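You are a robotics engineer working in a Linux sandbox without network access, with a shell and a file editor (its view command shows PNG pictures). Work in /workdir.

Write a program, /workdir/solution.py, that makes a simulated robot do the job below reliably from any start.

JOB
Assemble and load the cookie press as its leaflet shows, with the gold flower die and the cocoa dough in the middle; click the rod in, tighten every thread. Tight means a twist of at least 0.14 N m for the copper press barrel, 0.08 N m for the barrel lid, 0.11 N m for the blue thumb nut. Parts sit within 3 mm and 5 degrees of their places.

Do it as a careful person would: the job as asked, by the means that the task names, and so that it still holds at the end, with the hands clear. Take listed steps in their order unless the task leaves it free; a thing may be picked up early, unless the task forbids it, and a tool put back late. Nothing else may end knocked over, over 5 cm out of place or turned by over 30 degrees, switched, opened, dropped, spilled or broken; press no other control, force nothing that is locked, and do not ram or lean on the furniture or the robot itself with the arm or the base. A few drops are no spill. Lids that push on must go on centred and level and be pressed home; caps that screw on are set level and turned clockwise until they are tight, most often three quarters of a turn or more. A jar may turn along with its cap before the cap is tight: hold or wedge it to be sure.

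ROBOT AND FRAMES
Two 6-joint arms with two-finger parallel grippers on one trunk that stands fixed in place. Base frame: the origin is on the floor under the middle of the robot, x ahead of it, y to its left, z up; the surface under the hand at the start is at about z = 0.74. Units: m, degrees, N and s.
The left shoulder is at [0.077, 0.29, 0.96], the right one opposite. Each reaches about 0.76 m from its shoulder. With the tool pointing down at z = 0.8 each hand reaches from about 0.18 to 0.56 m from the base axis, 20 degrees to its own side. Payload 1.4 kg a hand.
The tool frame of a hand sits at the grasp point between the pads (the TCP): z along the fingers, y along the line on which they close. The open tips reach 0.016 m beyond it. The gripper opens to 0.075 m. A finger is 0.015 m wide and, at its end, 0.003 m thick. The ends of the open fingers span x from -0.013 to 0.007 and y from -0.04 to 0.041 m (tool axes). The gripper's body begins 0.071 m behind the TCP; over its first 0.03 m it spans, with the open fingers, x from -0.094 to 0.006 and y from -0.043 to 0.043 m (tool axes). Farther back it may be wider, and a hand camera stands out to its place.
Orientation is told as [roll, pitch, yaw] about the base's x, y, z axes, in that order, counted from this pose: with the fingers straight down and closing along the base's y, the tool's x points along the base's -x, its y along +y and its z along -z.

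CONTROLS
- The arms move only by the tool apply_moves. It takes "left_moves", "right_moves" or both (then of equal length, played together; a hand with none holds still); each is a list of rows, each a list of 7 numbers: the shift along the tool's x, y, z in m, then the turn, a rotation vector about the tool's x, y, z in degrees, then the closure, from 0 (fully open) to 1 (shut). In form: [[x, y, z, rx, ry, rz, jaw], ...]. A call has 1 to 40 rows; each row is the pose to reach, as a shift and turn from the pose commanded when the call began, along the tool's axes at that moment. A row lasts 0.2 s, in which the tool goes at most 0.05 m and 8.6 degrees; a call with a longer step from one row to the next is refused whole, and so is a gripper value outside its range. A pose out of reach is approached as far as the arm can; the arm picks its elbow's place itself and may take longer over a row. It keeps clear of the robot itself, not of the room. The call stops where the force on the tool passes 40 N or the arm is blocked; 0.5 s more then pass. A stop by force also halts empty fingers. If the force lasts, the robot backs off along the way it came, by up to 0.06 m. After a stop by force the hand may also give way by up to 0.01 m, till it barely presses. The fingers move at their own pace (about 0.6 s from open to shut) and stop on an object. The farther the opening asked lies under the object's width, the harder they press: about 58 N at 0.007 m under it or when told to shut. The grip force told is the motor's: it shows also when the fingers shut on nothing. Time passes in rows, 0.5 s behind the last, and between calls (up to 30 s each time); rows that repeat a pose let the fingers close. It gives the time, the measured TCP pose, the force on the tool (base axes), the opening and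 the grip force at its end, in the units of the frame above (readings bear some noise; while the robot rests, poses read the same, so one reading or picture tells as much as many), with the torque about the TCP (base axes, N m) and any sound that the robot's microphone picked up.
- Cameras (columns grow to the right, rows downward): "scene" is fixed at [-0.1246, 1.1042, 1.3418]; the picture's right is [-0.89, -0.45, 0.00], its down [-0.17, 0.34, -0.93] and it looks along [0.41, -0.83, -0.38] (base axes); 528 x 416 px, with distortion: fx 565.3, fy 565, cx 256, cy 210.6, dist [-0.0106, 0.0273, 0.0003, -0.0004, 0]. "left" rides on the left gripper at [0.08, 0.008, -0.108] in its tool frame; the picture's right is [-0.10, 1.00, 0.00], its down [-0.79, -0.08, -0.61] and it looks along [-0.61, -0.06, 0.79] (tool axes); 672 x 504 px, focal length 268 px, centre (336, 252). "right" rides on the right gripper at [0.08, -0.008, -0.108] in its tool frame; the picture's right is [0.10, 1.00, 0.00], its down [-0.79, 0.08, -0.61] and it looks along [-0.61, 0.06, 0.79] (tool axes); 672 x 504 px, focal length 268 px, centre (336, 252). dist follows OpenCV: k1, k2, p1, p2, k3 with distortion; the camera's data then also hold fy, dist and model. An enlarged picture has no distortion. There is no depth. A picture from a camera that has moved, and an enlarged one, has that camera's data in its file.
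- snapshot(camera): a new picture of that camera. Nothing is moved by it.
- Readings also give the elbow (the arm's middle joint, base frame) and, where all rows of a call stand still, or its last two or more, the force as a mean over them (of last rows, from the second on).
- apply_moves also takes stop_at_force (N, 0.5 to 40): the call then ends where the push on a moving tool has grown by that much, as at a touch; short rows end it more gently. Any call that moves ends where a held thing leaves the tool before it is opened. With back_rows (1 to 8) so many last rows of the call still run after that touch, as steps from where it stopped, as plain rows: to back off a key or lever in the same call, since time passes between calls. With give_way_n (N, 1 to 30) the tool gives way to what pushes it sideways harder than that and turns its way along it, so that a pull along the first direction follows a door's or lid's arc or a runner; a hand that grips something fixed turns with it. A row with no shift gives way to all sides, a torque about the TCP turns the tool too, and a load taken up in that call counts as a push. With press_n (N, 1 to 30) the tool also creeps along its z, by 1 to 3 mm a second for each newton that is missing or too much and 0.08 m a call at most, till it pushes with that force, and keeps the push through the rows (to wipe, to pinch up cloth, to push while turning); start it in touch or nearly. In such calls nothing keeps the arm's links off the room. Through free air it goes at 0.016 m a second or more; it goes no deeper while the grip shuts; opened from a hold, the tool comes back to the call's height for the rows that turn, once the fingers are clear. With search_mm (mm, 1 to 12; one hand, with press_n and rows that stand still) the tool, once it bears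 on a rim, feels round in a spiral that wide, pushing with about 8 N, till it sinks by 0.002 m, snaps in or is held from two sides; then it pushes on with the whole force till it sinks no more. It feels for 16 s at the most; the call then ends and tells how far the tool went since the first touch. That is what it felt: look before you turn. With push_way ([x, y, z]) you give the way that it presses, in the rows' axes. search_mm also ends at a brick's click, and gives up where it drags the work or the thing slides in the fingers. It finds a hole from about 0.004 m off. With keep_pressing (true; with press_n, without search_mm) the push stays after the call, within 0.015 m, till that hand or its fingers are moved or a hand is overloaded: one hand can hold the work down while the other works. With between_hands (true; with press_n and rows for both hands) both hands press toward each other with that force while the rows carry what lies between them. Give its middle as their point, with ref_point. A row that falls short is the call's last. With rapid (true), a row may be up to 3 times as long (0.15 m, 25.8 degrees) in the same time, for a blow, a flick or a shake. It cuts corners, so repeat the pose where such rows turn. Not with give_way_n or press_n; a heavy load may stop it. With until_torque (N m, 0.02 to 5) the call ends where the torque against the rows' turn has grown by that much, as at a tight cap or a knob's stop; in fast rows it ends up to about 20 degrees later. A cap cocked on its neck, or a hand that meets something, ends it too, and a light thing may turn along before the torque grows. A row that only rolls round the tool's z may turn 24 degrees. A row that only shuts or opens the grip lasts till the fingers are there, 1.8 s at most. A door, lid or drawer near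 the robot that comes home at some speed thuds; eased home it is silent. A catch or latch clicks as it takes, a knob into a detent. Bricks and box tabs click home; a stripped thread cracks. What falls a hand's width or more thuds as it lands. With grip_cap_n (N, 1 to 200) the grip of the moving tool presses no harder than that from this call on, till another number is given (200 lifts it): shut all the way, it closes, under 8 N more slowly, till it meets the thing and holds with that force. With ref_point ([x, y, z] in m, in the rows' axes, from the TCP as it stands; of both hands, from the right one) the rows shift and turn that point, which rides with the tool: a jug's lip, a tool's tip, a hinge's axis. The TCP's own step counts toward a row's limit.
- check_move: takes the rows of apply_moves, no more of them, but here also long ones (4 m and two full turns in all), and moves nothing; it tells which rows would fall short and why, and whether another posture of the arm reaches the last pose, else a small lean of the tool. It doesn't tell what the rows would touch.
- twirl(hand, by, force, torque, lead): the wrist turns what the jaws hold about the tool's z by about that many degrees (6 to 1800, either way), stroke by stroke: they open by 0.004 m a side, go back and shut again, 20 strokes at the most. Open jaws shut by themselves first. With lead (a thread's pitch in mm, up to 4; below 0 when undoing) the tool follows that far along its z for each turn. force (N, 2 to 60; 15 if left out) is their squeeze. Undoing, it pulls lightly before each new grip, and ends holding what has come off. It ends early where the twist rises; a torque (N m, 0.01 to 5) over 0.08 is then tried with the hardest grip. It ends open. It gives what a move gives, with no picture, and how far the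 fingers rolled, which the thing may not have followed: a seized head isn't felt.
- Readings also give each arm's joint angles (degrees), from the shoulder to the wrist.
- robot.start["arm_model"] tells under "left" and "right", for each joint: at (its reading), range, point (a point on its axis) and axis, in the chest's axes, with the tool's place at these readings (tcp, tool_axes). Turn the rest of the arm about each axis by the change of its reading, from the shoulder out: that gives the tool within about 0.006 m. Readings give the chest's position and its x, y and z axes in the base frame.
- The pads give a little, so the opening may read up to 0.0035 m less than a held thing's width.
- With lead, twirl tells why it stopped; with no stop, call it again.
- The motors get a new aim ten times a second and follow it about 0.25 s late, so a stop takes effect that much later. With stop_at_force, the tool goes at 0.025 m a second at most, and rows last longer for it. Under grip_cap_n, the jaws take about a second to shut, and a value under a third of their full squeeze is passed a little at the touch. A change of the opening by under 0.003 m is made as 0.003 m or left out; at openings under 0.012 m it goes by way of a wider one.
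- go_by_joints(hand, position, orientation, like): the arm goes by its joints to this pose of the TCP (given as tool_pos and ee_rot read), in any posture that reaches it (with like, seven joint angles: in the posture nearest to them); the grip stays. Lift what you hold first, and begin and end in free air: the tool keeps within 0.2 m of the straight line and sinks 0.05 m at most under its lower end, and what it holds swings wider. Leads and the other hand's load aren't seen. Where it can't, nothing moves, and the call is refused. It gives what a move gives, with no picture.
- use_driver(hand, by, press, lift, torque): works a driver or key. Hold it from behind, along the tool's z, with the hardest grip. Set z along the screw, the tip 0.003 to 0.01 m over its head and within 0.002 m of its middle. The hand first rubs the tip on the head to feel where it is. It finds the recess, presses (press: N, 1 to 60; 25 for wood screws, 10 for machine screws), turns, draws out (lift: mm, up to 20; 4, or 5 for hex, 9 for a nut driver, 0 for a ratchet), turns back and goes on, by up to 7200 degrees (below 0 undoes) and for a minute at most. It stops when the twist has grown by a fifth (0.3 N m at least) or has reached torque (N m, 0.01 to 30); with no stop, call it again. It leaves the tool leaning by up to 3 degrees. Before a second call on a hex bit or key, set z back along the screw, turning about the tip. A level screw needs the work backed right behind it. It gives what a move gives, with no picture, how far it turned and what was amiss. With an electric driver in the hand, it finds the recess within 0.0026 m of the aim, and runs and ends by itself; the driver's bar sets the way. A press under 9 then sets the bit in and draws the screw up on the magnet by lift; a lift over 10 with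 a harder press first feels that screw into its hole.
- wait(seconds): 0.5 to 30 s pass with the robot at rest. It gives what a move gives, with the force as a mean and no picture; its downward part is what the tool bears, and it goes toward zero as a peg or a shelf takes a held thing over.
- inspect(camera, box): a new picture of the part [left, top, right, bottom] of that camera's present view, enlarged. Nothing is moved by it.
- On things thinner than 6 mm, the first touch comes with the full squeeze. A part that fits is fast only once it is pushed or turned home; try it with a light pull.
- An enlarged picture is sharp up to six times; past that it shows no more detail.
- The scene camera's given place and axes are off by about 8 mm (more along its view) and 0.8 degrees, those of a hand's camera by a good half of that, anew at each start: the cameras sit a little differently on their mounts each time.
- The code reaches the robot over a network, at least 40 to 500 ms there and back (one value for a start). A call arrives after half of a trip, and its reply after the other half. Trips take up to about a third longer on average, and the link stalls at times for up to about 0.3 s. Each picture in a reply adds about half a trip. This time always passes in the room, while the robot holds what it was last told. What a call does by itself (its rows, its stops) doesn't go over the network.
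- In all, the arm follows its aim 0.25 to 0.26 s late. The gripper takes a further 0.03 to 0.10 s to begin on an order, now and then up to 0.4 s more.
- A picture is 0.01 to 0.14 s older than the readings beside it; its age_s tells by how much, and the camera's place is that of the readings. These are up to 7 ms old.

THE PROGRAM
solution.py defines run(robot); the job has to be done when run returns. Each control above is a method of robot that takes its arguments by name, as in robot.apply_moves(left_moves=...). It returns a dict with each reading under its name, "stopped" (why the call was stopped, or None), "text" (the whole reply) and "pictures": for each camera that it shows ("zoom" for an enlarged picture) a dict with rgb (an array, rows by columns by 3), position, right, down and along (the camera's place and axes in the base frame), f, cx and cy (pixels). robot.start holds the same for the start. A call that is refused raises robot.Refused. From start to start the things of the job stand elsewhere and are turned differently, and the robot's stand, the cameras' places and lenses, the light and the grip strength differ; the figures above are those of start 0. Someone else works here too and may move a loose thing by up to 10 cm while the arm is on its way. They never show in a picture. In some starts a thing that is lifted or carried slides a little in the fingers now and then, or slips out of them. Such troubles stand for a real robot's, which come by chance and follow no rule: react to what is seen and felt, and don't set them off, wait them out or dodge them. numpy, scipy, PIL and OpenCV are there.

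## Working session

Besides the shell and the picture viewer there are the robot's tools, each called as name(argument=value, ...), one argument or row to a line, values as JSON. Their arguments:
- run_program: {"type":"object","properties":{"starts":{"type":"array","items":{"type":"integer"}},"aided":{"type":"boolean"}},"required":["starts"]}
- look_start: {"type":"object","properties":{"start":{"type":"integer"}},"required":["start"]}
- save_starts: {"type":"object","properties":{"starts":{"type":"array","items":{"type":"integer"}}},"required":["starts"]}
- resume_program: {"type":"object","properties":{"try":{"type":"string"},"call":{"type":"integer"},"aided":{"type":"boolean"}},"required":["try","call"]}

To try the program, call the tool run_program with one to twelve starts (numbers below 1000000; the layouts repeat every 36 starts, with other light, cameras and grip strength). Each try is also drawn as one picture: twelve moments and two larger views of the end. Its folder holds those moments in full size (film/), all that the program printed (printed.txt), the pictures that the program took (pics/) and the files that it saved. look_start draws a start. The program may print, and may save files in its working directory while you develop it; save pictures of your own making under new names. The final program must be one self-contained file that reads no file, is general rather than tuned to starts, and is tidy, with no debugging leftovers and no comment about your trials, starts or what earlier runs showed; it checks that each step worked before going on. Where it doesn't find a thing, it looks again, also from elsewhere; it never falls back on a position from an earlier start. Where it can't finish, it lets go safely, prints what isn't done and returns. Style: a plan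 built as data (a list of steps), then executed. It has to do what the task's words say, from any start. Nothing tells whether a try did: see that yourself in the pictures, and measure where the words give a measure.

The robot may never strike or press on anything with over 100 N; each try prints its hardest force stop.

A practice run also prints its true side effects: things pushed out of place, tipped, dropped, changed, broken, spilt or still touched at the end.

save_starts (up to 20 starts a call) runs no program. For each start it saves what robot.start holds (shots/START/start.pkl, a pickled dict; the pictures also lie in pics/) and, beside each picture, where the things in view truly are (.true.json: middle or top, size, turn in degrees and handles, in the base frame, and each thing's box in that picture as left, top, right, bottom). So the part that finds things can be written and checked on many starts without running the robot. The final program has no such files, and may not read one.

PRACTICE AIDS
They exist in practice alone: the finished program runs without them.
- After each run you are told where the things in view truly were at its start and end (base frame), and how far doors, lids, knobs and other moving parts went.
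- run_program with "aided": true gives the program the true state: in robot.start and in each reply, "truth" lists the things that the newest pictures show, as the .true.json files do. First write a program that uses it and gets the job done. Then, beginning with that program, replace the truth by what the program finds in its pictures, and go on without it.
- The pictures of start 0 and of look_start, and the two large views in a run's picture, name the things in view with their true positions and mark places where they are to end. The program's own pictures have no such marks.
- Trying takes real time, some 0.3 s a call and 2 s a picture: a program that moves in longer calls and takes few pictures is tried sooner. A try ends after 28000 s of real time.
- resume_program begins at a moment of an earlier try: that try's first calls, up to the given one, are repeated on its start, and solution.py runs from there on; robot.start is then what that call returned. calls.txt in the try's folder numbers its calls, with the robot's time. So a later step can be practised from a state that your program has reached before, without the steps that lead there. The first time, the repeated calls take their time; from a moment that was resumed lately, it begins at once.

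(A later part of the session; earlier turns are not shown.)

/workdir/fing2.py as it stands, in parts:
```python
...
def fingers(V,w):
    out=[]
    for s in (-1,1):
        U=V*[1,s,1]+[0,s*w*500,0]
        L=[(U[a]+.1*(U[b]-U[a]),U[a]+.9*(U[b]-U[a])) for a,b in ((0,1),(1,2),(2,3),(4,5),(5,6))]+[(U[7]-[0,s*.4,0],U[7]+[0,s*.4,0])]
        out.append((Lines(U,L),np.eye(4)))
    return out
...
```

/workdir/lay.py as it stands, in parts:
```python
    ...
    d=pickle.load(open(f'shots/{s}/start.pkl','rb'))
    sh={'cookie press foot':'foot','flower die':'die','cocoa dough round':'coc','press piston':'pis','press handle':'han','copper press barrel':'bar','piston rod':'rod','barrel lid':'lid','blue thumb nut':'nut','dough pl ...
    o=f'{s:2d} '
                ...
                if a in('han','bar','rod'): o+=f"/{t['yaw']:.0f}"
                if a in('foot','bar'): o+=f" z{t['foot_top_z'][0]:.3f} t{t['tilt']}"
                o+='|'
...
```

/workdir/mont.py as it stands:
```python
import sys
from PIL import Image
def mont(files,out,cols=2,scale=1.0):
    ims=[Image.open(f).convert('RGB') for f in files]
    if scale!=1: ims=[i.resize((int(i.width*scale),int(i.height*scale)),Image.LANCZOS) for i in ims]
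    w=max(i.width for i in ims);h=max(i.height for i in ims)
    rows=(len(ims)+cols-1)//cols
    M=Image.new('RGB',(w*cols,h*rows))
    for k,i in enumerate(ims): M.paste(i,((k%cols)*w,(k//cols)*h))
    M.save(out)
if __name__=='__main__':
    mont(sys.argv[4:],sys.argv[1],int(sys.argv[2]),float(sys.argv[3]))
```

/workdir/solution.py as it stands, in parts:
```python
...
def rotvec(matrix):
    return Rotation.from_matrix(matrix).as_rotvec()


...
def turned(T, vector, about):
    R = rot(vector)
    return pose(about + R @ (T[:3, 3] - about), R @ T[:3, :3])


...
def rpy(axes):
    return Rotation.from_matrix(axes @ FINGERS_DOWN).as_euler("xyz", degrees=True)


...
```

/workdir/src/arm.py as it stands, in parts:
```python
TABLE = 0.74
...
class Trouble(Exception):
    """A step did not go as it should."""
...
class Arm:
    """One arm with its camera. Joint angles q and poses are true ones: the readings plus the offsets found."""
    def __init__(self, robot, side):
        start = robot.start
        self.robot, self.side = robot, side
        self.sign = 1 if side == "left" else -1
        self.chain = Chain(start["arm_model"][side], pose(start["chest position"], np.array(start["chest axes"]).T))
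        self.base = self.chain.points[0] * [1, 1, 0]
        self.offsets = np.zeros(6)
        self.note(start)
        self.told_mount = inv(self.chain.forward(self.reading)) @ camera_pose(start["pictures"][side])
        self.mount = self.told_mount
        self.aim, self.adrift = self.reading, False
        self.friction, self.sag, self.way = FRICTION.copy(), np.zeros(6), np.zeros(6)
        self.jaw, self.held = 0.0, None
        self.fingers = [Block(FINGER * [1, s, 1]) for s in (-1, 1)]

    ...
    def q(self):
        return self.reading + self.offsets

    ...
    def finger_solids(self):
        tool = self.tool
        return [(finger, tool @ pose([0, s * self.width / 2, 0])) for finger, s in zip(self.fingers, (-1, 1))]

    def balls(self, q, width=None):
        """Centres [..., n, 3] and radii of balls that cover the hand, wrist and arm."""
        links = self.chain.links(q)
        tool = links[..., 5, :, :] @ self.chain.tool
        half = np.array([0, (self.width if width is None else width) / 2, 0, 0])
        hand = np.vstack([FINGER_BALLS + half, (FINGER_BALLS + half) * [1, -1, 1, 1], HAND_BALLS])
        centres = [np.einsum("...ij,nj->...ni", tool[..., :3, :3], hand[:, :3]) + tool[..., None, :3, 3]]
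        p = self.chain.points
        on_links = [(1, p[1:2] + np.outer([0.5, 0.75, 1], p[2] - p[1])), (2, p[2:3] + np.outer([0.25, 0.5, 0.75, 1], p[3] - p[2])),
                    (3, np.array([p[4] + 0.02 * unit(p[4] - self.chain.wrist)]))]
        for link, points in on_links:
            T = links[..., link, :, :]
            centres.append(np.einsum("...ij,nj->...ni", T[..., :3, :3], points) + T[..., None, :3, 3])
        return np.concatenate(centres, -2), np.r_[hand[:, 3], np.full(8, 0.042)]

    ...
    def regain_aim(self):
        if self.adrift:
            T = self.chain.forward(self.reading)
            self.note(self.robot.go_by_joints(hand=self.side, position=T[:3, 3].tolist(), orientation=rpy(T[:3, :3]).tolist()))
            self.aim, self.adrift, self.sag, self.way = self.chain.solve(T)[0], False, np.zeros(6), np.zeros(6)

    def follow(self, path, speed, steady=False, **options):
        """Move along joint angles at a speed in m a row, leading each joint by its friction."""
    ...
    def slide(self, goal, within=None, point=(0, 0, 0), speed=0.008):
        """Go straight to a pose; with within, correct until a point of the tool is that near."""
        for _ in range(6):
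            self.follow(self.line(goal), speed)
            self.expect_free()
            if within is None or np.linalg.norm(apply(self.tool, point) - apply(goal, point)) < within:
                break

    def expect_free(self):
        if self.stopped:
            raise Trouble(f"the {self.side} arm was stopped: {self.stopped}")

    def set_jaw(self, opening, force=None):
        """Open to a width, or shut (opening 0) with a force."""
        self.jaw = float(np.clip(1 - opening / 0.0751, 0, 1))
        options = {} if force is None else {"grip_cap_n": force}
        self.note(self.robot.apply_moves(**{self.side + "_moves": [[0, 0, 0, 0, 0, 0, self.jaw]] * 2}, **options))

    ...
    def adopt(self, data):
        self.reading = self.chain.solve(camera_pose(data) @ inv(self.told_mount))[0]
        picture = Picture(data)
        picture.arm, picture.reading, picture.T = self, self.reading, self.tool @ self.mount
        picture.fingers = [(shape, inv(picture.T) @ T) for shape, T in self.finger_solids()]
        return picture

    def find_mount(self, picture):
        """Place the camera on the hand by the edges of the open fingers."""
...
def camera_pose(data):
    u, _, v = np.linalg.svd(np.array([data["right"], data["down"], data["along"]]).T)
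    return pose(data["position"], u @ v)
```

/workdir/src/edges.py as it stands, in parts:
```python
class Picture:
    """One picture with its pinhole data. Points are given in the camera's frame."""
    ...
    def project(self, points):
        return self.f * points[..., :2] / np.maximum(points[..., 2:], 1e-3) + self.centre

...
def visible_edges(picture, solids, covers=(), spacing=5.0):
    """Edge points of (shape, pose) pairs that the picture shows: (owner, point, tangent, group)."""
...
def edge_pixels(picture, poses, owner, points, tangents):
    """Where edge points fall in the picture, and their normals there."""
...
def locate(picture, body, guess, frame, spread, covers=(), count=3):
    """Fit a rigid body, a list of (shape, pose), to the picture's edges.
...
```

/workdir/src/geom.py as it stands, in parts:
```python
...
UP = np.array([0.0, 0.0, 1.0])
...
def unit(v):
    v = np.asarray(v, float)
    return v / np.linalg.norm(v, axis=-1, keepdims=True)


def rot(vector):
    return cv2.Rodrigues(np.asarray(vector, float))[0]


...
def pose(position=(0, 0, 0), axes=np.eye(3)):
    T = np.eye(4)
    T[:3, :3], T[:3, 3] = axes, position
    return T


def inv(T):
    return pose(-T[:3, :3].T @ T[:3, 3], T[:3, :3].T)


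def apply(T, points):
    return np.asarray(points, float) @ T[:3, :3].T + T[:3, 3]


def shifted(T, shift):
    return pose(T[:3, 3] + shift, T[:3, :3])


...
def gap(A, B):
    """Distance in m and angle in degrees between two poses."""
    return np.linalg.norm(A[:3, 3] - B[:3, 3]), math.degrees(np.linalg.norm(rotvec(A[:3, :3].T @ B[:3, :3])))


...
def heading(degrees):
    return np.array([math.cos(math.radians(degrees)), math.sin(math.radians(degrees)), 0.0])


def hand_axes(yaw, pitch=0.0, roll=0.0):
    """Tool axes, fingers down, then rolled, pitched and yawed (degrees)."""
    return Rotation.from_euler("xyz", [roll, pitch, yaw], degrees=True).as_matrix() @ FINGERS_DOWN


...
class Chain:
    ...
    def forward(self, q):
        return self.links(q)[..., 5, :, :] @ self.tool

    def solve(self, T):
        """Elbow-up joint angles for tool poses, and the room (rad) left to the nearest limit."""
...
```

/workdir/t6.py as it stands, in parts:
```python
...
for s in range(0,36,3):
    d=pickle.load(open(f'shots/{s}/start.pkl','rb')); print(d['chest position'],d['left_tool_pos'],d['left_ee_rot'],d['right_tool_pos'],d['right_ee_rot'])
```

```bash
cd /workdir && python3 - <<'E'
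import pickle
print({(round(p['f'],2),p['cx'],p['cy'],p['rgb'].shape) for s in range(36) for k,p in pickle.load(open(f'shots/{s}/start.pkl','rb'))['pictures'].items() if k!='scene'})
s=open('src/arm.py').read()
s=s.replace('''        self.told_mount = inv(self.chain.forward(self.reading)) @ camera_pose(start["pictures"][side])
        self.mount = self.told_mount
''','''        along, right = unit([-0.6095, -0.06 * self.sign, 0.7905]), unit([-0.098 * self.sign, 0.9952, 0])
        self.mount = self.told_mount = camera_pose({"position": [0.0798, 0.008 * self.sign, -0.1077], "right": right,
                                                    "down": np.cross(along, right), "along": along})
''')
open('src/arm.py','w').write(s)
E
cat > src/world.py <<'E'


class Thing:
    """Something on the table: a list of (shape, pose) pairs and the pose T of the whole."""

    def __init__(self, name, shapes, T=None):
        self.name, self.T = name, T
        self.body = [(shape, np.eye(4)) for shape in shapes]
        self.grip = None

    def solids(self, T=None):
        T = self.T if T is None else T
        return [(shape, T @ at) for shape, at in self.body]

    def corners(self, T=None):
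        return np.vstack([apply(at, shape.corners) for shape, at in self.solids(T)])

    def middle(self, T=None):
        corners = self.corners(T)
        return (corners.min(0) + corners.max(0)) / 2

    def distance(self, points):
        return np.min([shape.distance(apply(inv(at), points)) for shape, at in self.solids()], 0)


class World:
    """What the robot knows of the table, and moves that keep clear of it."""

    def __init__(self, robot):
        self.robot = robot
        self.left, self.right = self.arms = [Arm(robot, "left"), Arm(robot, "right")]
        self.things = []
        self.shelf = Thing("shelf", [SHELF], np.eye(4))

    def other(self, arm):
        return self.right if arm is self.left else self.left

    def standing(self):
        return [thing for thing in self.things if thing.T is not None and thing.grip is None]

    def clearance(self, arm, q, width=None, load=None, ignore=(), both=True):
        """Least distance of the arm, and of a load (thing, grip), from everything else, for each posture in q."""
        centres, radii = arm.balls(q, width)
        room = np.minimum((centres[..., 2] - radii - TABLE + 0.006).min(-1),
                          (self.shelf.distance(centres[..., :-8, :]) - radii[:-8]).min(-1))
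        load = load or (arm.held and (arm.held, arm.held.grip))
        if load:
            tool = arm.chain.forward(q)
            corners = load[0].corners(load[1])
            corners = np.einsum("...ij,nj->...ni", tool[..., :3, :3], corners) + tool[..., None, :3, 3]
            room = np.minimum(room, corners[..., 2].min(-1) - TABLE + 0.02)
            centres, radii = np.concatenate([centres, corners], -2), np.r_[radii, np.zeros(corners.shape[-2])]
        for thing in self.standing():
            if thing not in ignore and not (load and thing is load[0]):
                corners = thing.corners()
                near = np.all((centres > corners.min(0) - 0.08) & (centres < corners.max(0) + 0.08), -1)
                distance = np.full(near.shape, 0.08)
                distance[near] = thing.distance(centres[near])
                room = np.minimum(room, (distance - radii).min(-1))
        if both:
            theirs, sizes = self.other(arm).balls(self.other(arm).q)
            large = radii > 0.003
            apart = np.linalg.norm(centres[..., large, None, :] - theirs[sizes > 0.003], axis=-1)
            room = np.minimum(room, (apart - radii[large, None] - sizes[sizes > 0.003]).min((-1, -2)) - 0.005)
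        return room

    def travel(self, arm, goal, speed=0.035):
        """Go to a pose by the joints, rising over whatever is in the way."""
        end, room = arm.chain.solve(goal)
        if room < -0.02:
            raise Trouble(f"the {arm.side} arm cannot reach there")
        ends = self.clearance(arm, np.array([arm.q, end]))
        lifts = np.radians([(0, 0, 0, 0, 0, 0), (0, -8, 0, 4, 0, 0), (0, -8, -8, 12, 0, 0), (0, -18, 0, 6, 0, 0),
                            (0, -18, -14, 20, 0, 0), (0, -30, 0, 5, 0, 0), (0, -30, -20, 20, 0, 0), (0, -45, -10, 10, 0, 0)])
        low, high = arm.chain.low + 0.03, arm.chain.high - 0.03
        best = None
        for a, b in sorted(np.ndindex(len(lifts), len(lifts)), key=lambda ab: (max(ab), sum(ab))):
            via = [arm.q, np.clip(arm.q + lifts[a], low, high), np.clip(end + lifts[b], low, high), end]
            path = np.vstack([np.linspace(p, n, int(np.abs(n - p).max() / 0.035) + 2)[1:] for p, n in zip(via, via[1:])])
            at = arm.chain.forward(path)[:, :3, 3]
            gone = np.cumsum(np.linalg.norm(np.diff(at, axis=0, prepend=[arm.tool[:3, 3]]), axis=1))
            wanted = np.minimum(np.minimum(ends[0] + 0.15 * gone, ends[1] + 0.15 * (gone[-1] - gone)) - 0.002, 0.022)
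            lack = (wanted - self.clearance(arm, path)).max()
            if best is None or lack < best[0]:
                best = lack, path
            if lack <= 0:
                break
        if best[0] > 0.012:
            raise Trouble(f"the {arm.side} arm has no free way")
        if arm.adrift and ends[0] > 0.012:
            arm.regain_aim()
        arm.follow(best[1], speed)
        arm.expect_free()
        if arm.adrift and ends[1] > 0.012:
            arm.regain_aim()
            arm.follow([end], speed)

    def park(self, arm):
        goal = pose(arm.base + 0.25 * heading(25 * arm.sign) + 0.98 * UP, hand_axes(25 * arm.sign))
        if gap(arm.tool, goal)[0] > 0.03:
            self.travel(arm, goal)

    def covers(self, picture, thing):
        """Solids that may hide a part of the thing, in the camera's frame."""
        back = inv(picture.T)
        pixels = picture.project(apply(back, thing.corners(self.pose_of(thing))))
        found = list(picture.fingers)
        for other in self.things:
            if other is not thing and other.T is not None:
                for shape, T in other.solids(back @ self.pose_of(other)):
                    theirs = picture.project(apply(T, shape.corners))
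                    if np.all(theirs.max(0) > pixels.min(0) - 8) and np.all(theirs.min(0) < pixels.max(0) + 8):
                        found.append((shape, T))
        other = self.other(picture.arm)
        return found + [(shape, back @ T) for shape, T in other.finger_solids() + self.shelf.solids()]

    def pose_of(self, thing):
        for arm in self.arms:
            if arm.held is thing:
                thing.T = arm.tool @ thing.grip
        return thing.T

    def find(self, picture, thing, spread, axes=np.eye(3), guess=None, count=3):
        """Fit a thing near where it should be; spread is along and about the axes. The fit's T is in the base frame."""
        guess = self.pose_of(thing) if guess is None else guess
        back = inv(picture.T)
        fit = locate(picture, thing.body, back @ guess, back @ pose(thing.middle(guess), axes), spread,
                     self.covers(picture, thing), count)
        if fit:
            fit.T = picture.T @ fit.T
        return fit

    def calibrate(self, sightings):
        """Joint offsets and the things' places from sightings: (picture, thing, its middle in the camera's frame)."""
        things = list({id(thing): thing for _, thing, _ in sightings}.values())
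        which = np.array([things.index(thing) for _, thing, _ in sightings])
        side = np.array([self.arms.index(picture.arm) for picture, _, _ in sightings])
        readings = np.array([picture.reading for picture, _, _ in sightings])
        seen = np.array([point for _, _, point in sightings])
        middles = np.array([thing.middle() for thing in things])
        sizes = np.array([np.ptp(thing.corners(), axis=0).max() for thing in things])[which]
        far = np.linalg.norm(seen, axis=1)
        mounts = [arm.mount for arm in self.arms]

        def errors(x):
            places = middles + np.c_[x[18:].reshape(-1, 2), np.zeros(len(things))]
            miss = np.zeros(seen.shape)
            for k, arm in enumerate(self.arms):
                T = arm.chain.forward(readings[side == k] + x[9 * k:9 * k + 6]) @ pose(axes=rot(x[9 * k + 6:9 * k + 9])) @ mounts[k]
                miss[side == k] = np.einsum("nji,nj->ni", T[:, :3, :3], places[which[side == k]] - T[:, :3, 3]) - seen[side == k]
            deep = np.sum(miss * seen, 1) / far
            across = (miss - deep[:, None] * seen / far[:, None]) / (0.0005 + 0.002 * far[:, None])
            return np.r_[across.ravel(), deep / (0.001 + 0.0015 * far ** 2 / sizes)], x[:18] / np.tile([0.035] * 6 + [0.004] * 3, 2)

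        x = np.r_[self.left.offsets, np.zeros(3), self.right.offsets, np.zeros(3), np.zeros(2 * len(things))]
        for scale in (20, 5, 2, 1.5):
            weights = 1 / np.sqrt(1 + (errors(x)[0] / scale) ** 2)
            x = optimize.least_squares(lambda x: np.concatenate([e * w for e, w in zip(errors(x), (weights, 1))]), x,
                                       x_scale=0.01, max_nfev=8).x
        for k, arm in enumerate(self.arms):
            arm.offsets, arm.mount = x[9 * k:9 * k + 6], pose(axes=rot(x[9 * k + 6:9 * k + 9])) @ mounts[k]
        for thing, shift in zip(things, x[18:].reshape(-1, 2)):
            thing.T = shifted(thing.T, [*shift, 0])
        for picture, _, _ in sightings:
            picture.T = picture.arm.chain.forward(picture.reading + picture.arm.offsets) @ picture.arm.mount
        return np.median(np.abs(errors(x)[0]))
E
cat > t7.py <<'E'
from dv import *
for f in ('shapes','arm','world'): exec(open(f'src/{f}.py').read())
class R: pass
r=R(); r.start=pickle.load(open(f'shots/0/start.pkl','rb'))
w=World(r)
for arm in w.arms:
  print(arm.side)
  for az,rad,z,yaw,pitch,roll in VIEWS if 0 else [(-55,.33,.97,0,0,0),(-40,.42,.92,-60,0,0),(-15,.44,.90,60,0,0),(-25,.52,.93,0,-25,0),(10,.36,.95,-20,0,0),(15,.44,.9,-100,0,-15),(-50,.36,.92,100,0,15),(-15,.28,.93,0,15,0)]:
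    s=arm.sign
    T=pose(arm.base+rad*heading(az*s)+z*UP,hand_axes((az+yaw)*s,pitch,roll*s)); q,room=arm.chain.solve(T); C=T@arm.mount
    print(np.degrees(q).round(),'%.2f'%room,'clear %.3f'%w.clearance(arm,q,both=False),C[:3,3],C[:3,3]+C[:3,2]*(0.74-C[2,3])/C[2,2])
E
python3 t7.py
```

```text
{(267.6, 336.0, 252.0, (504, 672, 3))}
left
[55. 23. 80. 78. 90. -0.] 0.18 clear 0.063 [0.21  0.099 1.078] [ 0.338 -0.129  0.74 ]
[ 45.  40.  63.  76.  90. -55.] 0.21 clear 0.162 [0.403 0.107 1.028] [ 0.343 -0.108  0.74 ]
[10. 46. 58. 76. 90. 55.] 0.21 clear 0.150 [0.423 0.135 1.008] [0.583 0.267 0.74 ]
[25. 45. 54. 56. 90. -0.] 0.56 clear 0.179 [0.428 0.137 0.994] [ 0.858 -0.1    0.74 ]
[ -8.  29.  74.  76.  90. -18.] 0.20 clear 0.152 [0.337 0.384 1.058] [0.574 0.318 0.74 ]
[ -9.  59.  36. 100.  91. -94.] -0.21 clear 0.140 [0.514 0.496 1.002] [0.441 0.276 0.74 ]
[43. 34. 76. 85. 89. 93.] 0.05 clear 0.105 [ 0.256 -0.05   1.026] [0.358 0.156 0.74 ]
[15. 26. 88. 81. 90. -0.] 0.13 clear 0.149 [0.285 0.248 1.055] [0.406 0.194 0.74 ]
right
[55. 23. 80. 78. 90.  0.] 0.18 clear 0.063 [ 0.21  -0.1    1.078] [0.338 0.128 0.74 ]
[ 45.  40.  63.  76.  90. -55.] 0.21 clear 0.162 [ 0.403 -0.107  1.028] [0.343 0.107 0.74 ]
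[10. 46. 58. 76. 90. 55.] 0.21 clear 0.150 [ 0.423 -0.136  1.008] [ 0.583 -0.267  0.74 ]
[25. 45. 54. 56. 90.  0.] 0.56 clear 0.179 [ 0.428 -0.137  0.994] [0.858 0.1   0.74 ]
[ -8.  29.  74.  76.  90. -18.] 0.20 clear 0.152 [ 0.337 -0.384  1.058] [ 0.574 -0.318  0.74 ]
[ -9.  59.  36. 100.  91. -94.] -0.20 clear 0.140 [ 0.514 -0.497  1.002] [ 0.441 -0.276  0.74 ]
[43. 34. 76. 85. 89. 93.] 0.05 clear 0.105 [0.256 0.05  1.026] [ 0.358 -0.156  0.74 ]
[15. 26. 88. 81. 90.  0.] 0.13 clear 0.149 [ 0.285 -0.248  1.055] [ 0.406 -0.194  0.74 ]
```

```bash
cd /workdir && cat > src/parts.py <<'E'


class Part:
    """How a part is taken: its width there, the height of the fingertips on it, the grip force, and its seat in the press."""

    def __init__(self, shapes, width, tip, force, seat, mouth, lean=40):
        self.shapes, self.force, self.lean = shapes, force, lean
        self.width, self.tip, self.seat, self.mouth = (value / 1000 for value in (width, tip, seat, mouth))
        self.opening = min(self.width + 0.016, 0.075)


PARTS = {
    "foot": Part([FOOT], 57, 19, 25, 0, 0),
    "die": Part([DIE], 47, 2.5, 20, 17, 33, lean=20),
    "barrel": Part([BARREL], 48, 88, FULL_GRIP, 23.8, 33),
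    "honey": Part([DOUGH], 39, 16, 3.5, 19, 136),
    "cocoa": Part([DOUGH], 39, 16, 3.5, 49, 136),
    "piston": Part([PISTON], 18, 15, 25, 109, 136, lean=20),
    "rod": Part([SHAFT, SQUARE, STUD], 10, 45, FULL_GRIP, 120, 135),
    "lid": Part([LID], 56.4, 6, 30, 124, 214),
    "handle": Part([HANDLE], 20, 2.5, 30, 192, 214),
    "nut": Part([NUT], 25.4, 5, 25, 204, 214),
}
STANDS = {"plate": [PLATE], "rod holder": [ROD_HOLDER], "die holder": [DIE_HOLDER], "other die": [DIE]}
E
cat > exp/dev.py <<'E'


import pickle, time, base64, zlib, os
np.set_printoptions(precision=2, suppress=True, linewidth=200)
class Logged:
    def __init__(self, robot):
        self._r = robot; self.Refused = robot.Refused; self.start = robot.start
        self._f = open('log.pkl', 'wb'); self.n = 0; self.truth = robot.start.get('truth')
        self._put('start', {}, robot.start)
    def _put(self, name, kw, r):
        r = dict(r); r['pictures'] = {k: {a: b for a, b in v.items() if a != 'rgb'} for k, v in (r.get('pictures') or {}).items()}
        pickle.dump((self.n, name, kw, r), self._f); self._f.flush()
    def note(self, tag, data):
        pickle.dump((self.n, 'note', tag, data), self._f); self._f.flush()
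    def __getattr__(self, name):
        f = getattr(self._r, name)
        def call(**kw):
            r = f(**kw); self.n += 1; self._put(name, kw, r); self.truth = r.get('truth', self.truth); return r
        return call
def say(*a): print('[%d]' % LOG.n, *a)
NAMES = {'cookie press foot': 'foot', 'flower die': 'die', 'star die': 'other die', 'ribbon die': 'other die', 'honey dough round': 'honey',
         'cocoa dough round': 'cocoa', 'press piston': 'piston', 'press handle': 'handle', 'copper press barrel': 'barrel', 'piston rod': 'rod',
         'barrel lid': 'lid', 'blue thumb nut': 'nut', 'dough plate': 'plate', 'rod holder': 'rod holder', 'die holder': 'die holder'}
def true_things(truth):
    out = []; had = set()
    for t in truth:
        n = NAMES.get(t['name']); key = (t['name'], tuple(t['centre']))
        if not n or key in had: continue
        had.add(key)
        th = Thing(n, PARTS[n].shapes if n in PARTS else STANDS[n]); c = np.array(t['centre']); R = rot(UP * math.radians(t['yaw']))
        if n == 'barrel':
            R = R @ rot([0, math.radians(91.5), 0]); th.T = pose([c[0], c[1], 0.7652] - 0.056 * R[:, 2], R)
        else:
            z = {'die': .76, 'other die': .76, 'honey': .7437, 'cocoa': .7437, 'rod': .748}.get(n, .74)
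            th.T = pose([c[0], c[1], z], R)
        out.append(th)
    return out
def tell_truth(*names):
    LOG.snapshot(camera='scene')
    for t in LOG.truth or []:
        if NAMES.get(t['name']) in names: say('   true', NAMES[t['name']], t['centre'], 'yaw', t['yaw'], 'tilt', t.get('tilt'), t.get('foot_top_z'))
def draw(pic, solids, covers=(), img=None, col=(255, 0, 255)):
    img = pic.rgb.copy() if img is None else img
    o, P, t, g = visible_edges(pic, solids, covers, spacing=6)
    if len(o):
        for x, y in edge_pixels(pic, [T for _, T in solids], o, P, t)[0]: cv2.circle(img, (int(x * 16), int(y * 16)), 14, col, -1, cv2.LINE_AA, 4)
    return img
_find = World.find
def find(self, picture, thing, spread, *a, **kw):
    guess = kw.get('guess'); guess = self.pose_of(thing) if guess is None else guess
    fit = _find(self, picture, thing, spread, *a, **kw)
    if not hasattr(picture, 'n'): picture.n = LOG.n
    LOG.note('find', dict(n=picture.n, name=thing.name, C=picture.T, guess=guess, T=fit and fit.T, support=fit and fit.support, tool=picture.arm.tool, side=picture.arm.side, width=picture.arm.width, spread=spread))
    if fit and picture.zoom > 1.05:
        picture.drawn = draw(picture, thing.solids(inv(picture.T) @ fit.T), self.covers(picture, thing), getattr(picture, 'drawn', None), (0, 255, 0) if thing.grip is not None else (255, 0, 255))
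        cv2.imwrite('fit_%03d.jpg' % picture.n, picture.drawn[..., ::-1])
        if VERBOSE: say('  find', thing.name, 'sup %.2f seen %.0f' % (fit.support, fit.seen * 1000), 'shift', (thing.middle(fit.T) - thing.middle(guess)) * 1000, 'turn', np.degrees(rotvec(fit.T[:3, :3] @ guess[:3, :3].T)))
    return fit
World.find = find
VERBOSE = True
class Saver(pickle.Pickler):
    def persistent_id(self, o):
        if isinstance(o, Logged): return ('robot',)
        if isinstance(o, (Turned, Block, Part)):
            for k, v in globals().items():
                if v is o: return ('global', k)
            for k, v in PARTS.items():
                if v is o: return ('part', k)
        if isinstance(o, Picture): return ('none',)
        if isinstance(o, type) and globals().get(o.__name__) is o and o.__module__ == World.__module__: return ('global', o.__name__)
class Loader(pickle.Unpickler):
    def persistent_load(self, p):
        return LOG if p[0] == 'robot' else None if p[0] == 'none' else PARTS[p[1]] if p[0] == 'part' else globals()[p[1]]
def save_state(job, tag):
    with open('state_%s.pkl' % tag, 'wb') as f: Saver(f, 2).dump((LOG.n, job))
    say('== state', tag, 'real %.0f s' % (time.time() - T0))
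def load_state():
    import io
    n, job = Loader(io.BytesIO(zlib.decompress(base64.b64decode(STATE)))).load(); LOG.n = n
    return job
def begin(robot):
    global LOG, T0
    LOG = Logged(robot); T0 = time.time()
    return LOG
E
cat > mk.py <<'E'
import sys,base64,zlib
# mk.py exp/file.py [state.pkl]
src=''.join(open(f'/workdir/src/{m}.py').read() for m in open('/workdir/src/ORDER').read().split())
if len(sys.argv)>1:
    src+=open('/workdir/exp/dev.py').read()
    src+='STATE = %r\n'%(base64.b64encode(zlib.compress(open(sys.argv[2],'rb').read())) if len(sys.argv)>2 else None)
    src+=open(sys.argv[1]).read()
compile(src,'solution.py','exec')
open('/workdir/solution.py','w').write(src)
E
echo "geom edges shapes arm parts world hands" > src/ORDER
cat > src/hands.py <<'E'


SURVEY = np.array([(1.0, 23, 80, 78, 90, 0), (0.7, 40, 63, 76, 100, -55), (-0.3, 46, 58, 76, 90, 55), (0.2, 45, 54, 72, 82, 0),
                   (-0.8, 29, 74, 76, 90, -18), (-0.9, 45, 60, 80, 75, -95), (0.6, 34, 76, 80, 105, 93),
                   (-0.1, 20, 88, 84, 90, 0)])
ON_TABLE = np.array([0.004, 0.004, 0.0012, 0.004, 0.004, 0.004])
IN_HAND = np.array([0.002, 0.0006, 0.002, 0.012, 0.03, 0.01])


def survey_postures(arm):
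    middle, spread = (20, 35) if arm.sign > 0 else (42, 22)
    return np.radians(np.c_[middle + spread * SURVEY[:, 0], SURVEY[:, 1:]])


def upright_grasps(thing, part, yaws, leans):
    """Tool poses, in an upright part's frame, with the lowest corner of the fingers at the part's tip height."""
    grasps = []
    for lean in leans:
        for yaw in yaws:
            axes = hand_axes(yaw, -lean)
            pad = np.array([0.001 + 0.003 * math.sin(math.radians(lean)), 0, 0.012])
            lowest = (FINGER[:4] @ axes[2]).min() / 1000
            grasps.append(pose([*-(axes @ pad)[:2], part.tip - lowest], axes))
    return np.array(grasps)


def spun(T, degrees):
    """The pose turned about the upright through its origin by each of the angles."""
    return np.array([turned(T, UP * math.radians(angle), T[:3, 3]) for angle in degrees])


class Hands:
    """Taking, carrying and setting down."""

    def __init__(self, world):
        self.world = world

    def awkwardness(self, arm, tools, rise, width, load=None, ignore=()):
        """A cost for each tool pose, and for the pose that much above it; infinite where either is out of the question."""
        both = np.stack([tools, tools + pose(rise * UP) - np.eye(4)])
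        q, room = arm.chain.solve(both)
        cost = np.full(len(tools), np.inf)
        fit = np.flatnonzero(room.min(0) > 0.035)
        if len(fit):
            clear = self.world.clearance(arm, q[:, fit], width, load, ignore, both=False).min(0)
            lean = np.degrees(np.arccos(-tools[fit, 2, 2].clip(-1, 1)))
            camera = apply(inv(self.world.shelf.T), (both[1, fit] @ arm.mount)[:, :3, 3])
            cost[fit] = np.where(clear > 0.002, (lean / 20) ** 2 + 0.02 / (clear + 0.002) + 0.15 / room.min(0)[fit]
                                 + 0.3 * q[0, fit, 5] ** 2 + 0.7 * (q[0, fit, 4] - math.pi / 2) ** 2
                                 + 100 * np.maximum(0.18 - camera[:, 0], 0), np.inf)
        return cost

    def spot(self, arm, thing, spread=ON_TABLE):
        picture = arm.picture(self.frame(thing, 2.5 * spread[0]))
        fit = self.world.find(picture, thing, spread)
        if fit is None or fit.support < 0.3:
            raise Trouble(f"the {thing.name} is not where it was")
        thing.T = fit.T

    def frame(self, thing, margin):
        corners = thing.corners(self.world.pose_of(thing))
        return corners + margin * unit(corners - corners.mean(0))

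    def take(self, arm, thing, grasp, rise, force=None):
        part = PARTS[thing.name]
        arm.jaw = 1 - part.opening / 0.0751
        self.world.travel(arm, shifted(thing.T @ grasp, rise * UP))
        self.spot(arm, thing)
        arm.slide(thing.T @ grasp, within=0.0008, point=(0, 0, 0.012))
        arm.set_jaw(0, force or part.force)
        grip = inv(arm.tool) @ thing.T
        middle = apply(grip, apply(grasp, [0, 0, 0.012]))
        thing.grip, arm.held = shifted(grip, [0, -middle[1], 0]), thing
        if abs(arm.width + 0.0015 - part.width) > 0.004:
            raise Trouble(f"the fingers did not close on the {thing.name}")

    def feel(self, arm, picture):
        """Measure how the held part lies in the fingers."""
        thing = arm.held
        fit = self.world.find(picture, thing, IN_HAND, arm.tool[:3, :3])
        if fit is None or fit.support < 0.3:
            raise Trouble(f"the {thing.name} is not in the fingers")
        thing.grip = inv(arm.tool) @ fit.T

    def let_go(self, arm, rise, gap=0.012):
        thing = arm.held
        self.world.pose_of(thing)
        arm.set_jaw(PARTS[thing.name].width + gap)
        arm.held = thing.grip = None
        arm.slide(shifted(arm.tool, rise * UP), speed=0.012)
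E
cat > exp/m1.py <<'E'
def plan(H, arm, thing, grasps, rise, places, rise2, ignore=()):
    part = PARTS[thing.name]
    c1 = H.awkwardness(arm, thing.T @ grasps, rise, part.opening, ignore=(thing,) + tuple(ignore))
    best = None
    for k in np.argsort(c1)[:12]:
        if not np.isfinite(c1[k]): break
        c2 = H.awkwardness(arm, places @ grasps[k], rise2, part.opening, ignore=(thing,) + tuple(ignore))
        if best is None or c1[k] + c2.min() < best[0]: best = c1[k] + c2.min(), grasps[k], places[c2.argmin()]
    say('plan', thing.name, '%.2f' % best[0], rpy((thing.T @ best[1])[:3, :3]), rpy((best[2] @ best[1])[:3, :3]))
    return best[1:]
def named(W, n): return [t for t in W.things if t.name == n][0]
def run(robot):
    robot = begin(robot); W = World(robot); H = Hands(W)
    W.things = true_things(robot.truth); true = [t.T.copy() for t in W.things]
    b = named(W, 'barrel')
    W.left.offsets = np.radians([0, -1, 1.7, -1.75, -1.05, -1.1]); W.right.offsets = np.radians([.35, .7, -.7, .75, 1.7, -1.5])
    sightings = []
    for arm in W.arms: say(arm.find_mount(arm.adopt(robot.start['pictures'][arm.side])))
    for arm in W.arms[::-1]:
        W.park(W.other(arm))
        for q in survey_postures(arm):
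            W.travel(arm, arm.chain.forward(q)); p = arm.picture(); n = 0
            for t in W.things:
                if t.name in ('barrel', 'rod', 'plate', 'die holder', 'rod holder'): continue
                f = W.find(p, t, [.006, .006, .003, .01, .01, .01])
                if f and f.support > 0.5 and f.seen > 0.08: sightings.append((p, t, apply(inv(p.T), t.middle(f.T)))); n += 1
            say(arm.side, n, np.degrees(arm.q - q), np.degrees(arm.friction), np.degrees(arm.sag))
    t = time.time(); say('cal', W.calibrate(sightings), time.time() - t)
    for arm in W.arms: say(np.degrees(arm.offsets))
    for t, T in zip(W.things, true): say(t.name, (t.T[:3, 3] - T[:3, 3]) * 1000)
    save_state(H, 'survey')
    arm = W.left; foot = named(W, 'foot')
    G, D = plan(H, arm, foot, upright_grasps(foot, PARTS['foot'], range(0, 360, 10), (0, 10, 20)), 0.03, spun(pose([0.35, 0.19, 0.74]), range(0, 360, 10)), 0.03)
    H.take(arm, foot, G, 0.03); say('width', arm.width, arm.squeeze)
    H.feel(arm, arm.picture(H.frame(foot, 0.005)))
    arm.slide(shifted(arm.tool, 0.03 * UP))
    H.feel(arm, arm.picture(H.frame(foot, 0.005)))
    W.travel(arm, shifted(D, 0.03 * UP) @ inv(foot.grip))
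    arm.slide(shifted(D, 0.004 * UP) @ inv(foot.grip), within=0.001)
    for k in range(4):
        arm.slide(shifted(D, (0.002 - 0.002 * k) * UP) @ inv(foot.grip)); say('down', (W.pose_of(foot)[2, 3] - 0.74) * 1000, arm.force, np.degrees(arm.aim - arm.reading))
    H.let_go(arm, 0.03); H.spot(arm, foot); tell_truth('foot'); say(foot.T[:3, 3] * 1000)
    save_state(H, 'foot')
E
python3 mk.py exp/m1.py; python3 -c "
import json;print([t for t in json.load(open('shots/0/pics/000_scene.true.json'))['things'] if 'barrel' in t['name'] or 'holder' in t['name']])"
```

```text
[{'name': 'copper press barrel', 'centre': [0.524, 0.199, 0.765], 'size': [0.053, 0.053, 0.112], 'yaw': -90.0, 'tilt': 88, 'foot_top_z': [0.737, 0.793], 'box': [157, 243, 204, 284]}, {'name': 'barrel lid', 'centre': [0.543, 0.08, 0.751], 'size': [0.057, 0.057, 0.022], 'yaw': -148.0, 'tilt': 0, 'foot_top_z': [0.74, 0.762], 'box': [192, 239, 215, 255]}, {'name': 'rod holder', 'centre': [0.506, -0.034, 0.756], 'size': [0.056, 0.056, 0.032], 'yaw': -83.0, 'tilt': 0, 'foot_top_z': [0.74, 0.772], 'box': [225, 218, 253, 241]}, {'name': 'die holder', 'centre': [0.393, 0.33, 0.75], 'size': [0.06, 0.236, 0.02], 'yaw': -88.0, 'tilt': 0, 'foot_top_z': [0.74, 0.76], 'box': [139, 296, 262, 341]}]
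```

run_program(
  starts=[0],
  aided=true,
)

```text
start 0: the program ran to its end; ended at 144 s after 63 calls; force stops 0; side effects: none; picture: runs/011_start0/film.png
truly, at the start (base frame, m): cookie press foot middle [0.433, 0.132, 0.756], turned 97.0 degrees; flower die middle [0.393, 0.33, 0.763], turned -88.0 degrees; honey dough round middle [0.402, -0.089, 0.759], turned -92.0 degrees; cocoa dough round middle [0.342, -0.051, 0.759], turned -92.0 degrees; honey dough round middle [0.34, -0.122, 0.759], turned -92.0 degrees; press piston middle [0.25, 0.153, 0.753], turned 9.0 degrees; press handle middle [0.322, 0.085, 0.746], turned 58.0 degrees; copper press barrel middle [0.524, 0.199, 0.765], turned -90.0 degrees; piston rod middle [0.506, -0.034, 0.795], turned -83.0 degrees; barrel lid middle [0.543, 0.08, 0.751], turned -148.0 degrees; blue thumb nut middle [0.255, 0.093, 0.748], turned -69.0 degrees; dough plate middle [0.362, -0.088, 0.746], turned -92.0 degrees; star die middle [0.313, 0.327, 0.763], turned -88.0 degrees; rod holder middle [0.506, -0.034, 0.756], turned -83.0 degrees; die holder middle [0.393, 0.33, 0.75], turned -88.0 degrees; ribbon die middle [0.473, 0.334, 0.763], turned -88.0 degrees
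truly, at the end (base frame, m): cookie press foot middle [0.345, 0.196, 0.756], turned 90.0 degrees; flower die middle [0.393, 0.33, 0.763], turned -88.0 degrees; honey dough round middle [0.402, -0.089, 0.759], turned -92.0 degrees; cocoa dough round middle [0.342, -0.051, 0.759], turned -92.0 degrees; honey dough round middle [0.34, -0.122, 0.759], turned -92.0 degrees; press piston middle [0.25, 0.153, 0.753], turned 9.0 degrees; press handle middle [0.322, 0.085, 0.746], turned 58.0 degrees; copper press barrel middle [0.524, 0.199, 0.765], turned -90.0 degrees; piston rod middle [0.506, -0.034, 0.795], turned -83.0 degrees; barrel lid middle [0.543, 0.08, 0.751], turned -148.0 degrees; blue thumb nut middle [0.255, 0.093, 0.748], turned -69.0 degrees; star die middle [0.313, 0.327, 0.763], turned -88.0 degrees; die holder middle [0.393, 0.33, 0.75], turned -88.0 degrees; ribbon die middle [0.473, 0.334, 0.763], turned -88.0 degrees; rod holder middle [0.506, -0.034, 0.756], turned -83.0 degrees; dough plate middle [0.362, -0.088, 0.746], turned -92.0 degrees
0.03  0.01  0.03  0.03]
[21] left 8 [ 0.07  0.19  0.25 -0.08 -0.25 -0.4 ] [0.23 0.7  0.44 0.28 0.15 0.27] [ 0.05  0.07 -0.18  0.07  0.09  0.01]
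[23] left 8 [-0.06  0.23 -0.13 -0.18 -0.22  0.27] [0.21 0.67 0.41 0.27 0.19 0.3 ] [ 0.08 -0.02 -0.12  0.09  0.18 -0.07]
[25] left 5 [ 0.1   0.17 -0.08 -0.21  0.25 -0.17] [0.23 0.63 0.38 0.28 0.23 0.33] [ 0.04 -0.11 -0.05  0.12  0.09 -0.02]
[27] left 5 [-0.12  0.22 -0.3   0.08  0.13 -0.08] [0.25 0.66 0.34 0.3  0.26 0.31] [ 0.08 -0.17  0.04  0.08  0.02  0.02]
[29] left 8 [-0.21 -0.1   0.41 -0.41 -0.15 -0.19] [0.21 0.65 0.28 0.35 0.27 0.28] [ 0.15 -0.15 -0.09  0.2   0.06  0.1 ]
[31] left 10 [ 0.13 -0.26  0.38 -0.1   0.23  0.04] [0.24 0.68 0.31 0.33 0.31 0.29] [ 0.1  -0.08 -0.15  0.16 -0.03  0.08]
[34] left 9 [ 0.   -0.02 -0.06  0.16 -0.2  -0.15] [0.23 0.69 0.35 0.27 0.35 0.29] [ 0.09 -0.1  -0.07  0.01  0.05  0.1 ]
[36] left 11 [ 0.13 -0.01  0.06 -0.14  0.19  0.32] [0.25 0.69 0.34 0.28 0.38 0.34] [ 0.04 -0.1  -0.1   0.04 -0.03 -0.  ]
[36] cal 0.5288291933715609 0.4136056900024414
[36] [ 0.24  0.83 -1.73  0.46 -1.65 -2.09]
[36] [-0.24  0.75 -1.61  1.96  1.43 -2.65]
[36] foot [ 0.73 -6.39  0.  ]
[36] die [ 2.98 -3.7   0.  ]
[36] honey [-0.77 -7.38  0.  ]
[36] cocoa [-0.93 -6.6   0.  ]
[36] honey [-2.58 -7.48  0.  ]
[36] piston [ 0.21 -3.74  0.  ]
[36] handle [ 0.14 -4.95  0.  ]
[36] barrel [0. 0. 0.]
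[36] rod [0. 0. 0.]
[36] lid [ 0.25 -6.99  0.  ]
[36] nut [-0.68 -4.05  0.  ]
[36] plate [0. 0. 0.]
[36] other die [ 2.82 -2.78  0.  ]
[36] rod holder [0. 0. 0.]
[36] die holder [0. 0. 0.]
[36] other die [ 2.94 -5.77  0.  ]
[36] == state survey real 79 s
[36] plan foot 1.95 [  0.   0. -13.] [  0.   0. -20.]
[38]   find foot sup 0.85 seen 713 shift [ 1.56 -2.46 -0.07] turn [-0.04  0.29  0.  ]
[45] width 0.0562 22.3
[46]   find foot sup 0.85 seen 658 shift [ 0.28 -0.26  0.5 ] turn [-0.21  0.36  0.  ]
[48]   find foot sup 0.85 seen 658 shift [ 0.   -0.01  0.02] turn [-0.    0.03  0.  ]
[56] down 1.8373450695738924 [ 0.   0.1 -0.2] [ 0.01  0.28  0.1  -0.22  0.23 -0.11]
[57] down 0.7382697300762908 [-0.8  0.   0. ] [ 0.08  0.56 -0.14 -0.08  0.14  0.13]
[58] down -0.2838622645913169 [-2.8  1.   0.3] [-0.13  0.57 -0.14 -0.51 -0.29 -0.34]
[59] down -0.4906791743400918 [ 0.5 -0.6  3.6] [-0.1   0.98  0.4  -0.94  0.11 -0.27]
[62]   find foot sup 0.83 seen 708 shift [-0.43 -0.05  0.69] turn [-0.06  0.47  0.  ]
[63]    true foot [0.345, 0.196, 0.756] yaw 90.0 tilt 0 [0.74, 0.773]
[63] [350.19 190.16 740.23]
[63] == state foot real 110 s
```

```bash
cd /workdir && cat > dv.py <<'E'
import sys,json,pickle,glob,os,time
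for _m in open('/workdir/src/ORDER').read().split(): exec(compile(open(f'/workdir/src/{_m}.py').read(),f'/workdir/src/{_m}.py','exec'))
_s=open('/workdir/exp/dev.py').read(); exec(_s[_s.index('NAMES ='):_s.index('def tell_truth')]); exec(_s[_s.index('def draw'):_s.index('_find =')])
from PIL import Image
np.set_printoptions(precision=2,suppress=True,linewidth=200)
def picdata(f):
    d=json.load(open(f[:-4]+'.json')); d['rgb']=np.array(Image.open(f).convert('RGB')); return d
def loadpic(f):
    d=picdata(f); p=Picture(d); p.T=camera_pose(d); p.name=f
    return p
def loadlog(run):
    L=[]; f=open(run+'/log.pkl','rb')
    while True:
        try: L.append(pickle.load(f))
        except EOFError: return L
class Fake:
    def __init__(s,run):
        s.L=loadlog(run); s.start=dict(s.L[0][3]); s.start['pictures']={h:picdata(f'{run}/pics/000_{h}.png') for h in ('left','right')}
def savemont(imgs,out='v/a.png',cols=3,scale=1):
    if scale!=1: imgs=[cv2.resize(i,None,fx=scale,fy=scale,interpolation=cv2.INTER_AREA) for i in imgs]
    h=max(i.shape[0] for i in imgs); w=max(i.shape[1] for i in imgs); rows=(len(imgs)+cols-1)//cols
    M=np.zeros((h*rows,w*cols,3),np.uint8)
    for k,i in enumerate(imgs): M[(k//cols)*h:(k//cols)*h+i.shape[0],(k%cols)*w:(k%cols)*w+i.shape[1]]=i
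    Image.fromarray(M).save(out)
E
python3 errm.py runs/005_start0 | grep -A1 -E "mode [01]|left|right" | cut -c1-200 | head -30; head -14 runs/011_start0/printed.txt; python3 mont.py v/a.png 4 0.6 $(ls runs/011_start0/pics/0[0-3]*_{left,right}.png | grep -v 000_)
```

```text
runs/005_start0 left 34 mount [ 0.08  0.01 -0.11] [-0.1   1.    0.   -0.79 -0.08 -0.61 -0.61 -0.06  0.79]
 cmd-read rms [0.19 0.7  0.62 0.39 0.44 0.4 ] mean [ 0.02  0.06 -0.11  0.06 -0.01 -0.04] max [0.33 0.93 0.95 0.78 0.7  0.65]
 mode 0 pos rms mm [0.91 0.9  1.65] rot [0.32 0.28 0.16] 
    dq [-0.07 -0.99  1.8  -1.79 -1.07 -1.02] mount [2.01 6.27 3.28] [-0.24 -1.    0.47]
 mode 1 pos rms mm [0.91 0.78 1.34] rot [0.34 0.26 0.16] 
    dq [-0.07 -2.26  0.46 -1.56 -1.1  -1.01] mount [2.02 5.22 4.7 ] [-0.23 -0.93  0.51]
--
runs/005_start0 right 34 mount [ 0.08 -0.01 -0.11] [ 0.1   1.    0.   -0.79  0.08 -0.61 -0.61  0.06  0.79]
 cmd-read rms [0.17 0.87 0.82 0.57 0.4  0.3 ] mean [-0.04  0.06 -0.37  0.14  0.01 -0.03] max [0.39 2.01 2.87 1.61 0.72 0.58]
 mode 0 pos rms mm [1.32 1.26 1.07] rot [0.36 0.39 0.17] 
    dq [ 0.31  0.78 -0.92  0.85  1.6  -1.54] mount [-3.35 -3.45 -1.16] [ 0.12  0.72 -1.24]
 mode 1 pos rms mm [1.32 1.21 0.88] rot [0.35 0.39 0.17] 
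    dq [ 0.36  0.95 -3.38  0.79  1.69 -1.52] mount [-3.55 -3.39 -1.15] [ 0.11  0.73 -1.21]
[0] True
[0] True
[3] right 11 [0.1  0.22 0.05 0.15 0.1  0.38] [0.26 0.74 0.43 0.23 0.2  0.31] [-0.02 -0.14  0.04 -0.04  0.01 -0.1 ]
[5] right 10 [ 0.14 -0.27  0.52 -0.12 -0.06  0.12] [0.28 0.74 0.45 0.24 0.22 0.32] [-0.05 -0.14  0.   -0.07  0.07 -0.12]
[7] right 6 [ 0.04 -0.11  0.07 -0.03  0.23 -0.27] [0.28 0.71 0.4  0.23 0.24 0.37] [-0.05 -0.21  0.11 -0.11  0.03 -0.  ]
[9] right 9 [-0.03 -0.68  0.35 -0.63  0.1  -0.18] [0.29 0.65 0.39 0.15 0.24 0.33] [-0.03 -0.07  0.13  0.07  0.02  0.07]
[11] right 8 [-0.18 -0.35  0.54 -0.43 -0.13 -0.24] [0.26 0.63 0.36 0.19 0.28 0.29] [ 0.03 -0.03  0.05  0.17  0.1   0.17]
[13] right 9 [-0.06 -0.43  0.97 -0.31  0.19  0.18] [0.26 0.65 0.41 0.17 0.3  0.31] [ 0.03  0.01 -0.07  0.13  0.07  0.14]
[16] right 7 [ 0.07 -0.08  0.23  0.26  0.11  0.2 ] [0.26 0.67 0.42 0.11 0.29 0.3 ] [ 0.03 -0.05 -0.03 -0.01  0.05  0.11]
[18] right 6 [ 0.08 -0.34 -0.03 -0.06  0.12  0.33] [0.28 0.65 0.45 0.12 0.3  0.33] [-0.01  0.    0.03  0.01  0.03  0.03]
[21] left 8 [ 0.07  0.19  0.25 -0.08 -0.25 -0.4 ] [0.23 0.7  0.44 0.28 0.15 0.27] [ 0.05  0.07 -0.18  0.07  0.09  0.01]
[23] left 8 [-0.06  0.23 -0.13 -0.18 -0.22  0.27] [0.21 0.67 0.41 0.27 0.19 0.3 ] [ 0.08 -0.02 -0.12  0.09  0.18 -0.07]
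[25] left 5 [ 0.1   0.17 -0.08 -0.21  0.25 -0.17] [0.23 0.63 0.38 0.28 0.23 0.33] [ 0.04 -0.11 -0.05  0.12  0.09 -0.02]
[27] left 5 [-0.12  0.22 -0.3   0.08  0.13 -0.08] [0.25 0.66 0.34 0.3  0.26 0.31] [ 0.08 -0.17  0.04  0.08  0.02  0.02]
```

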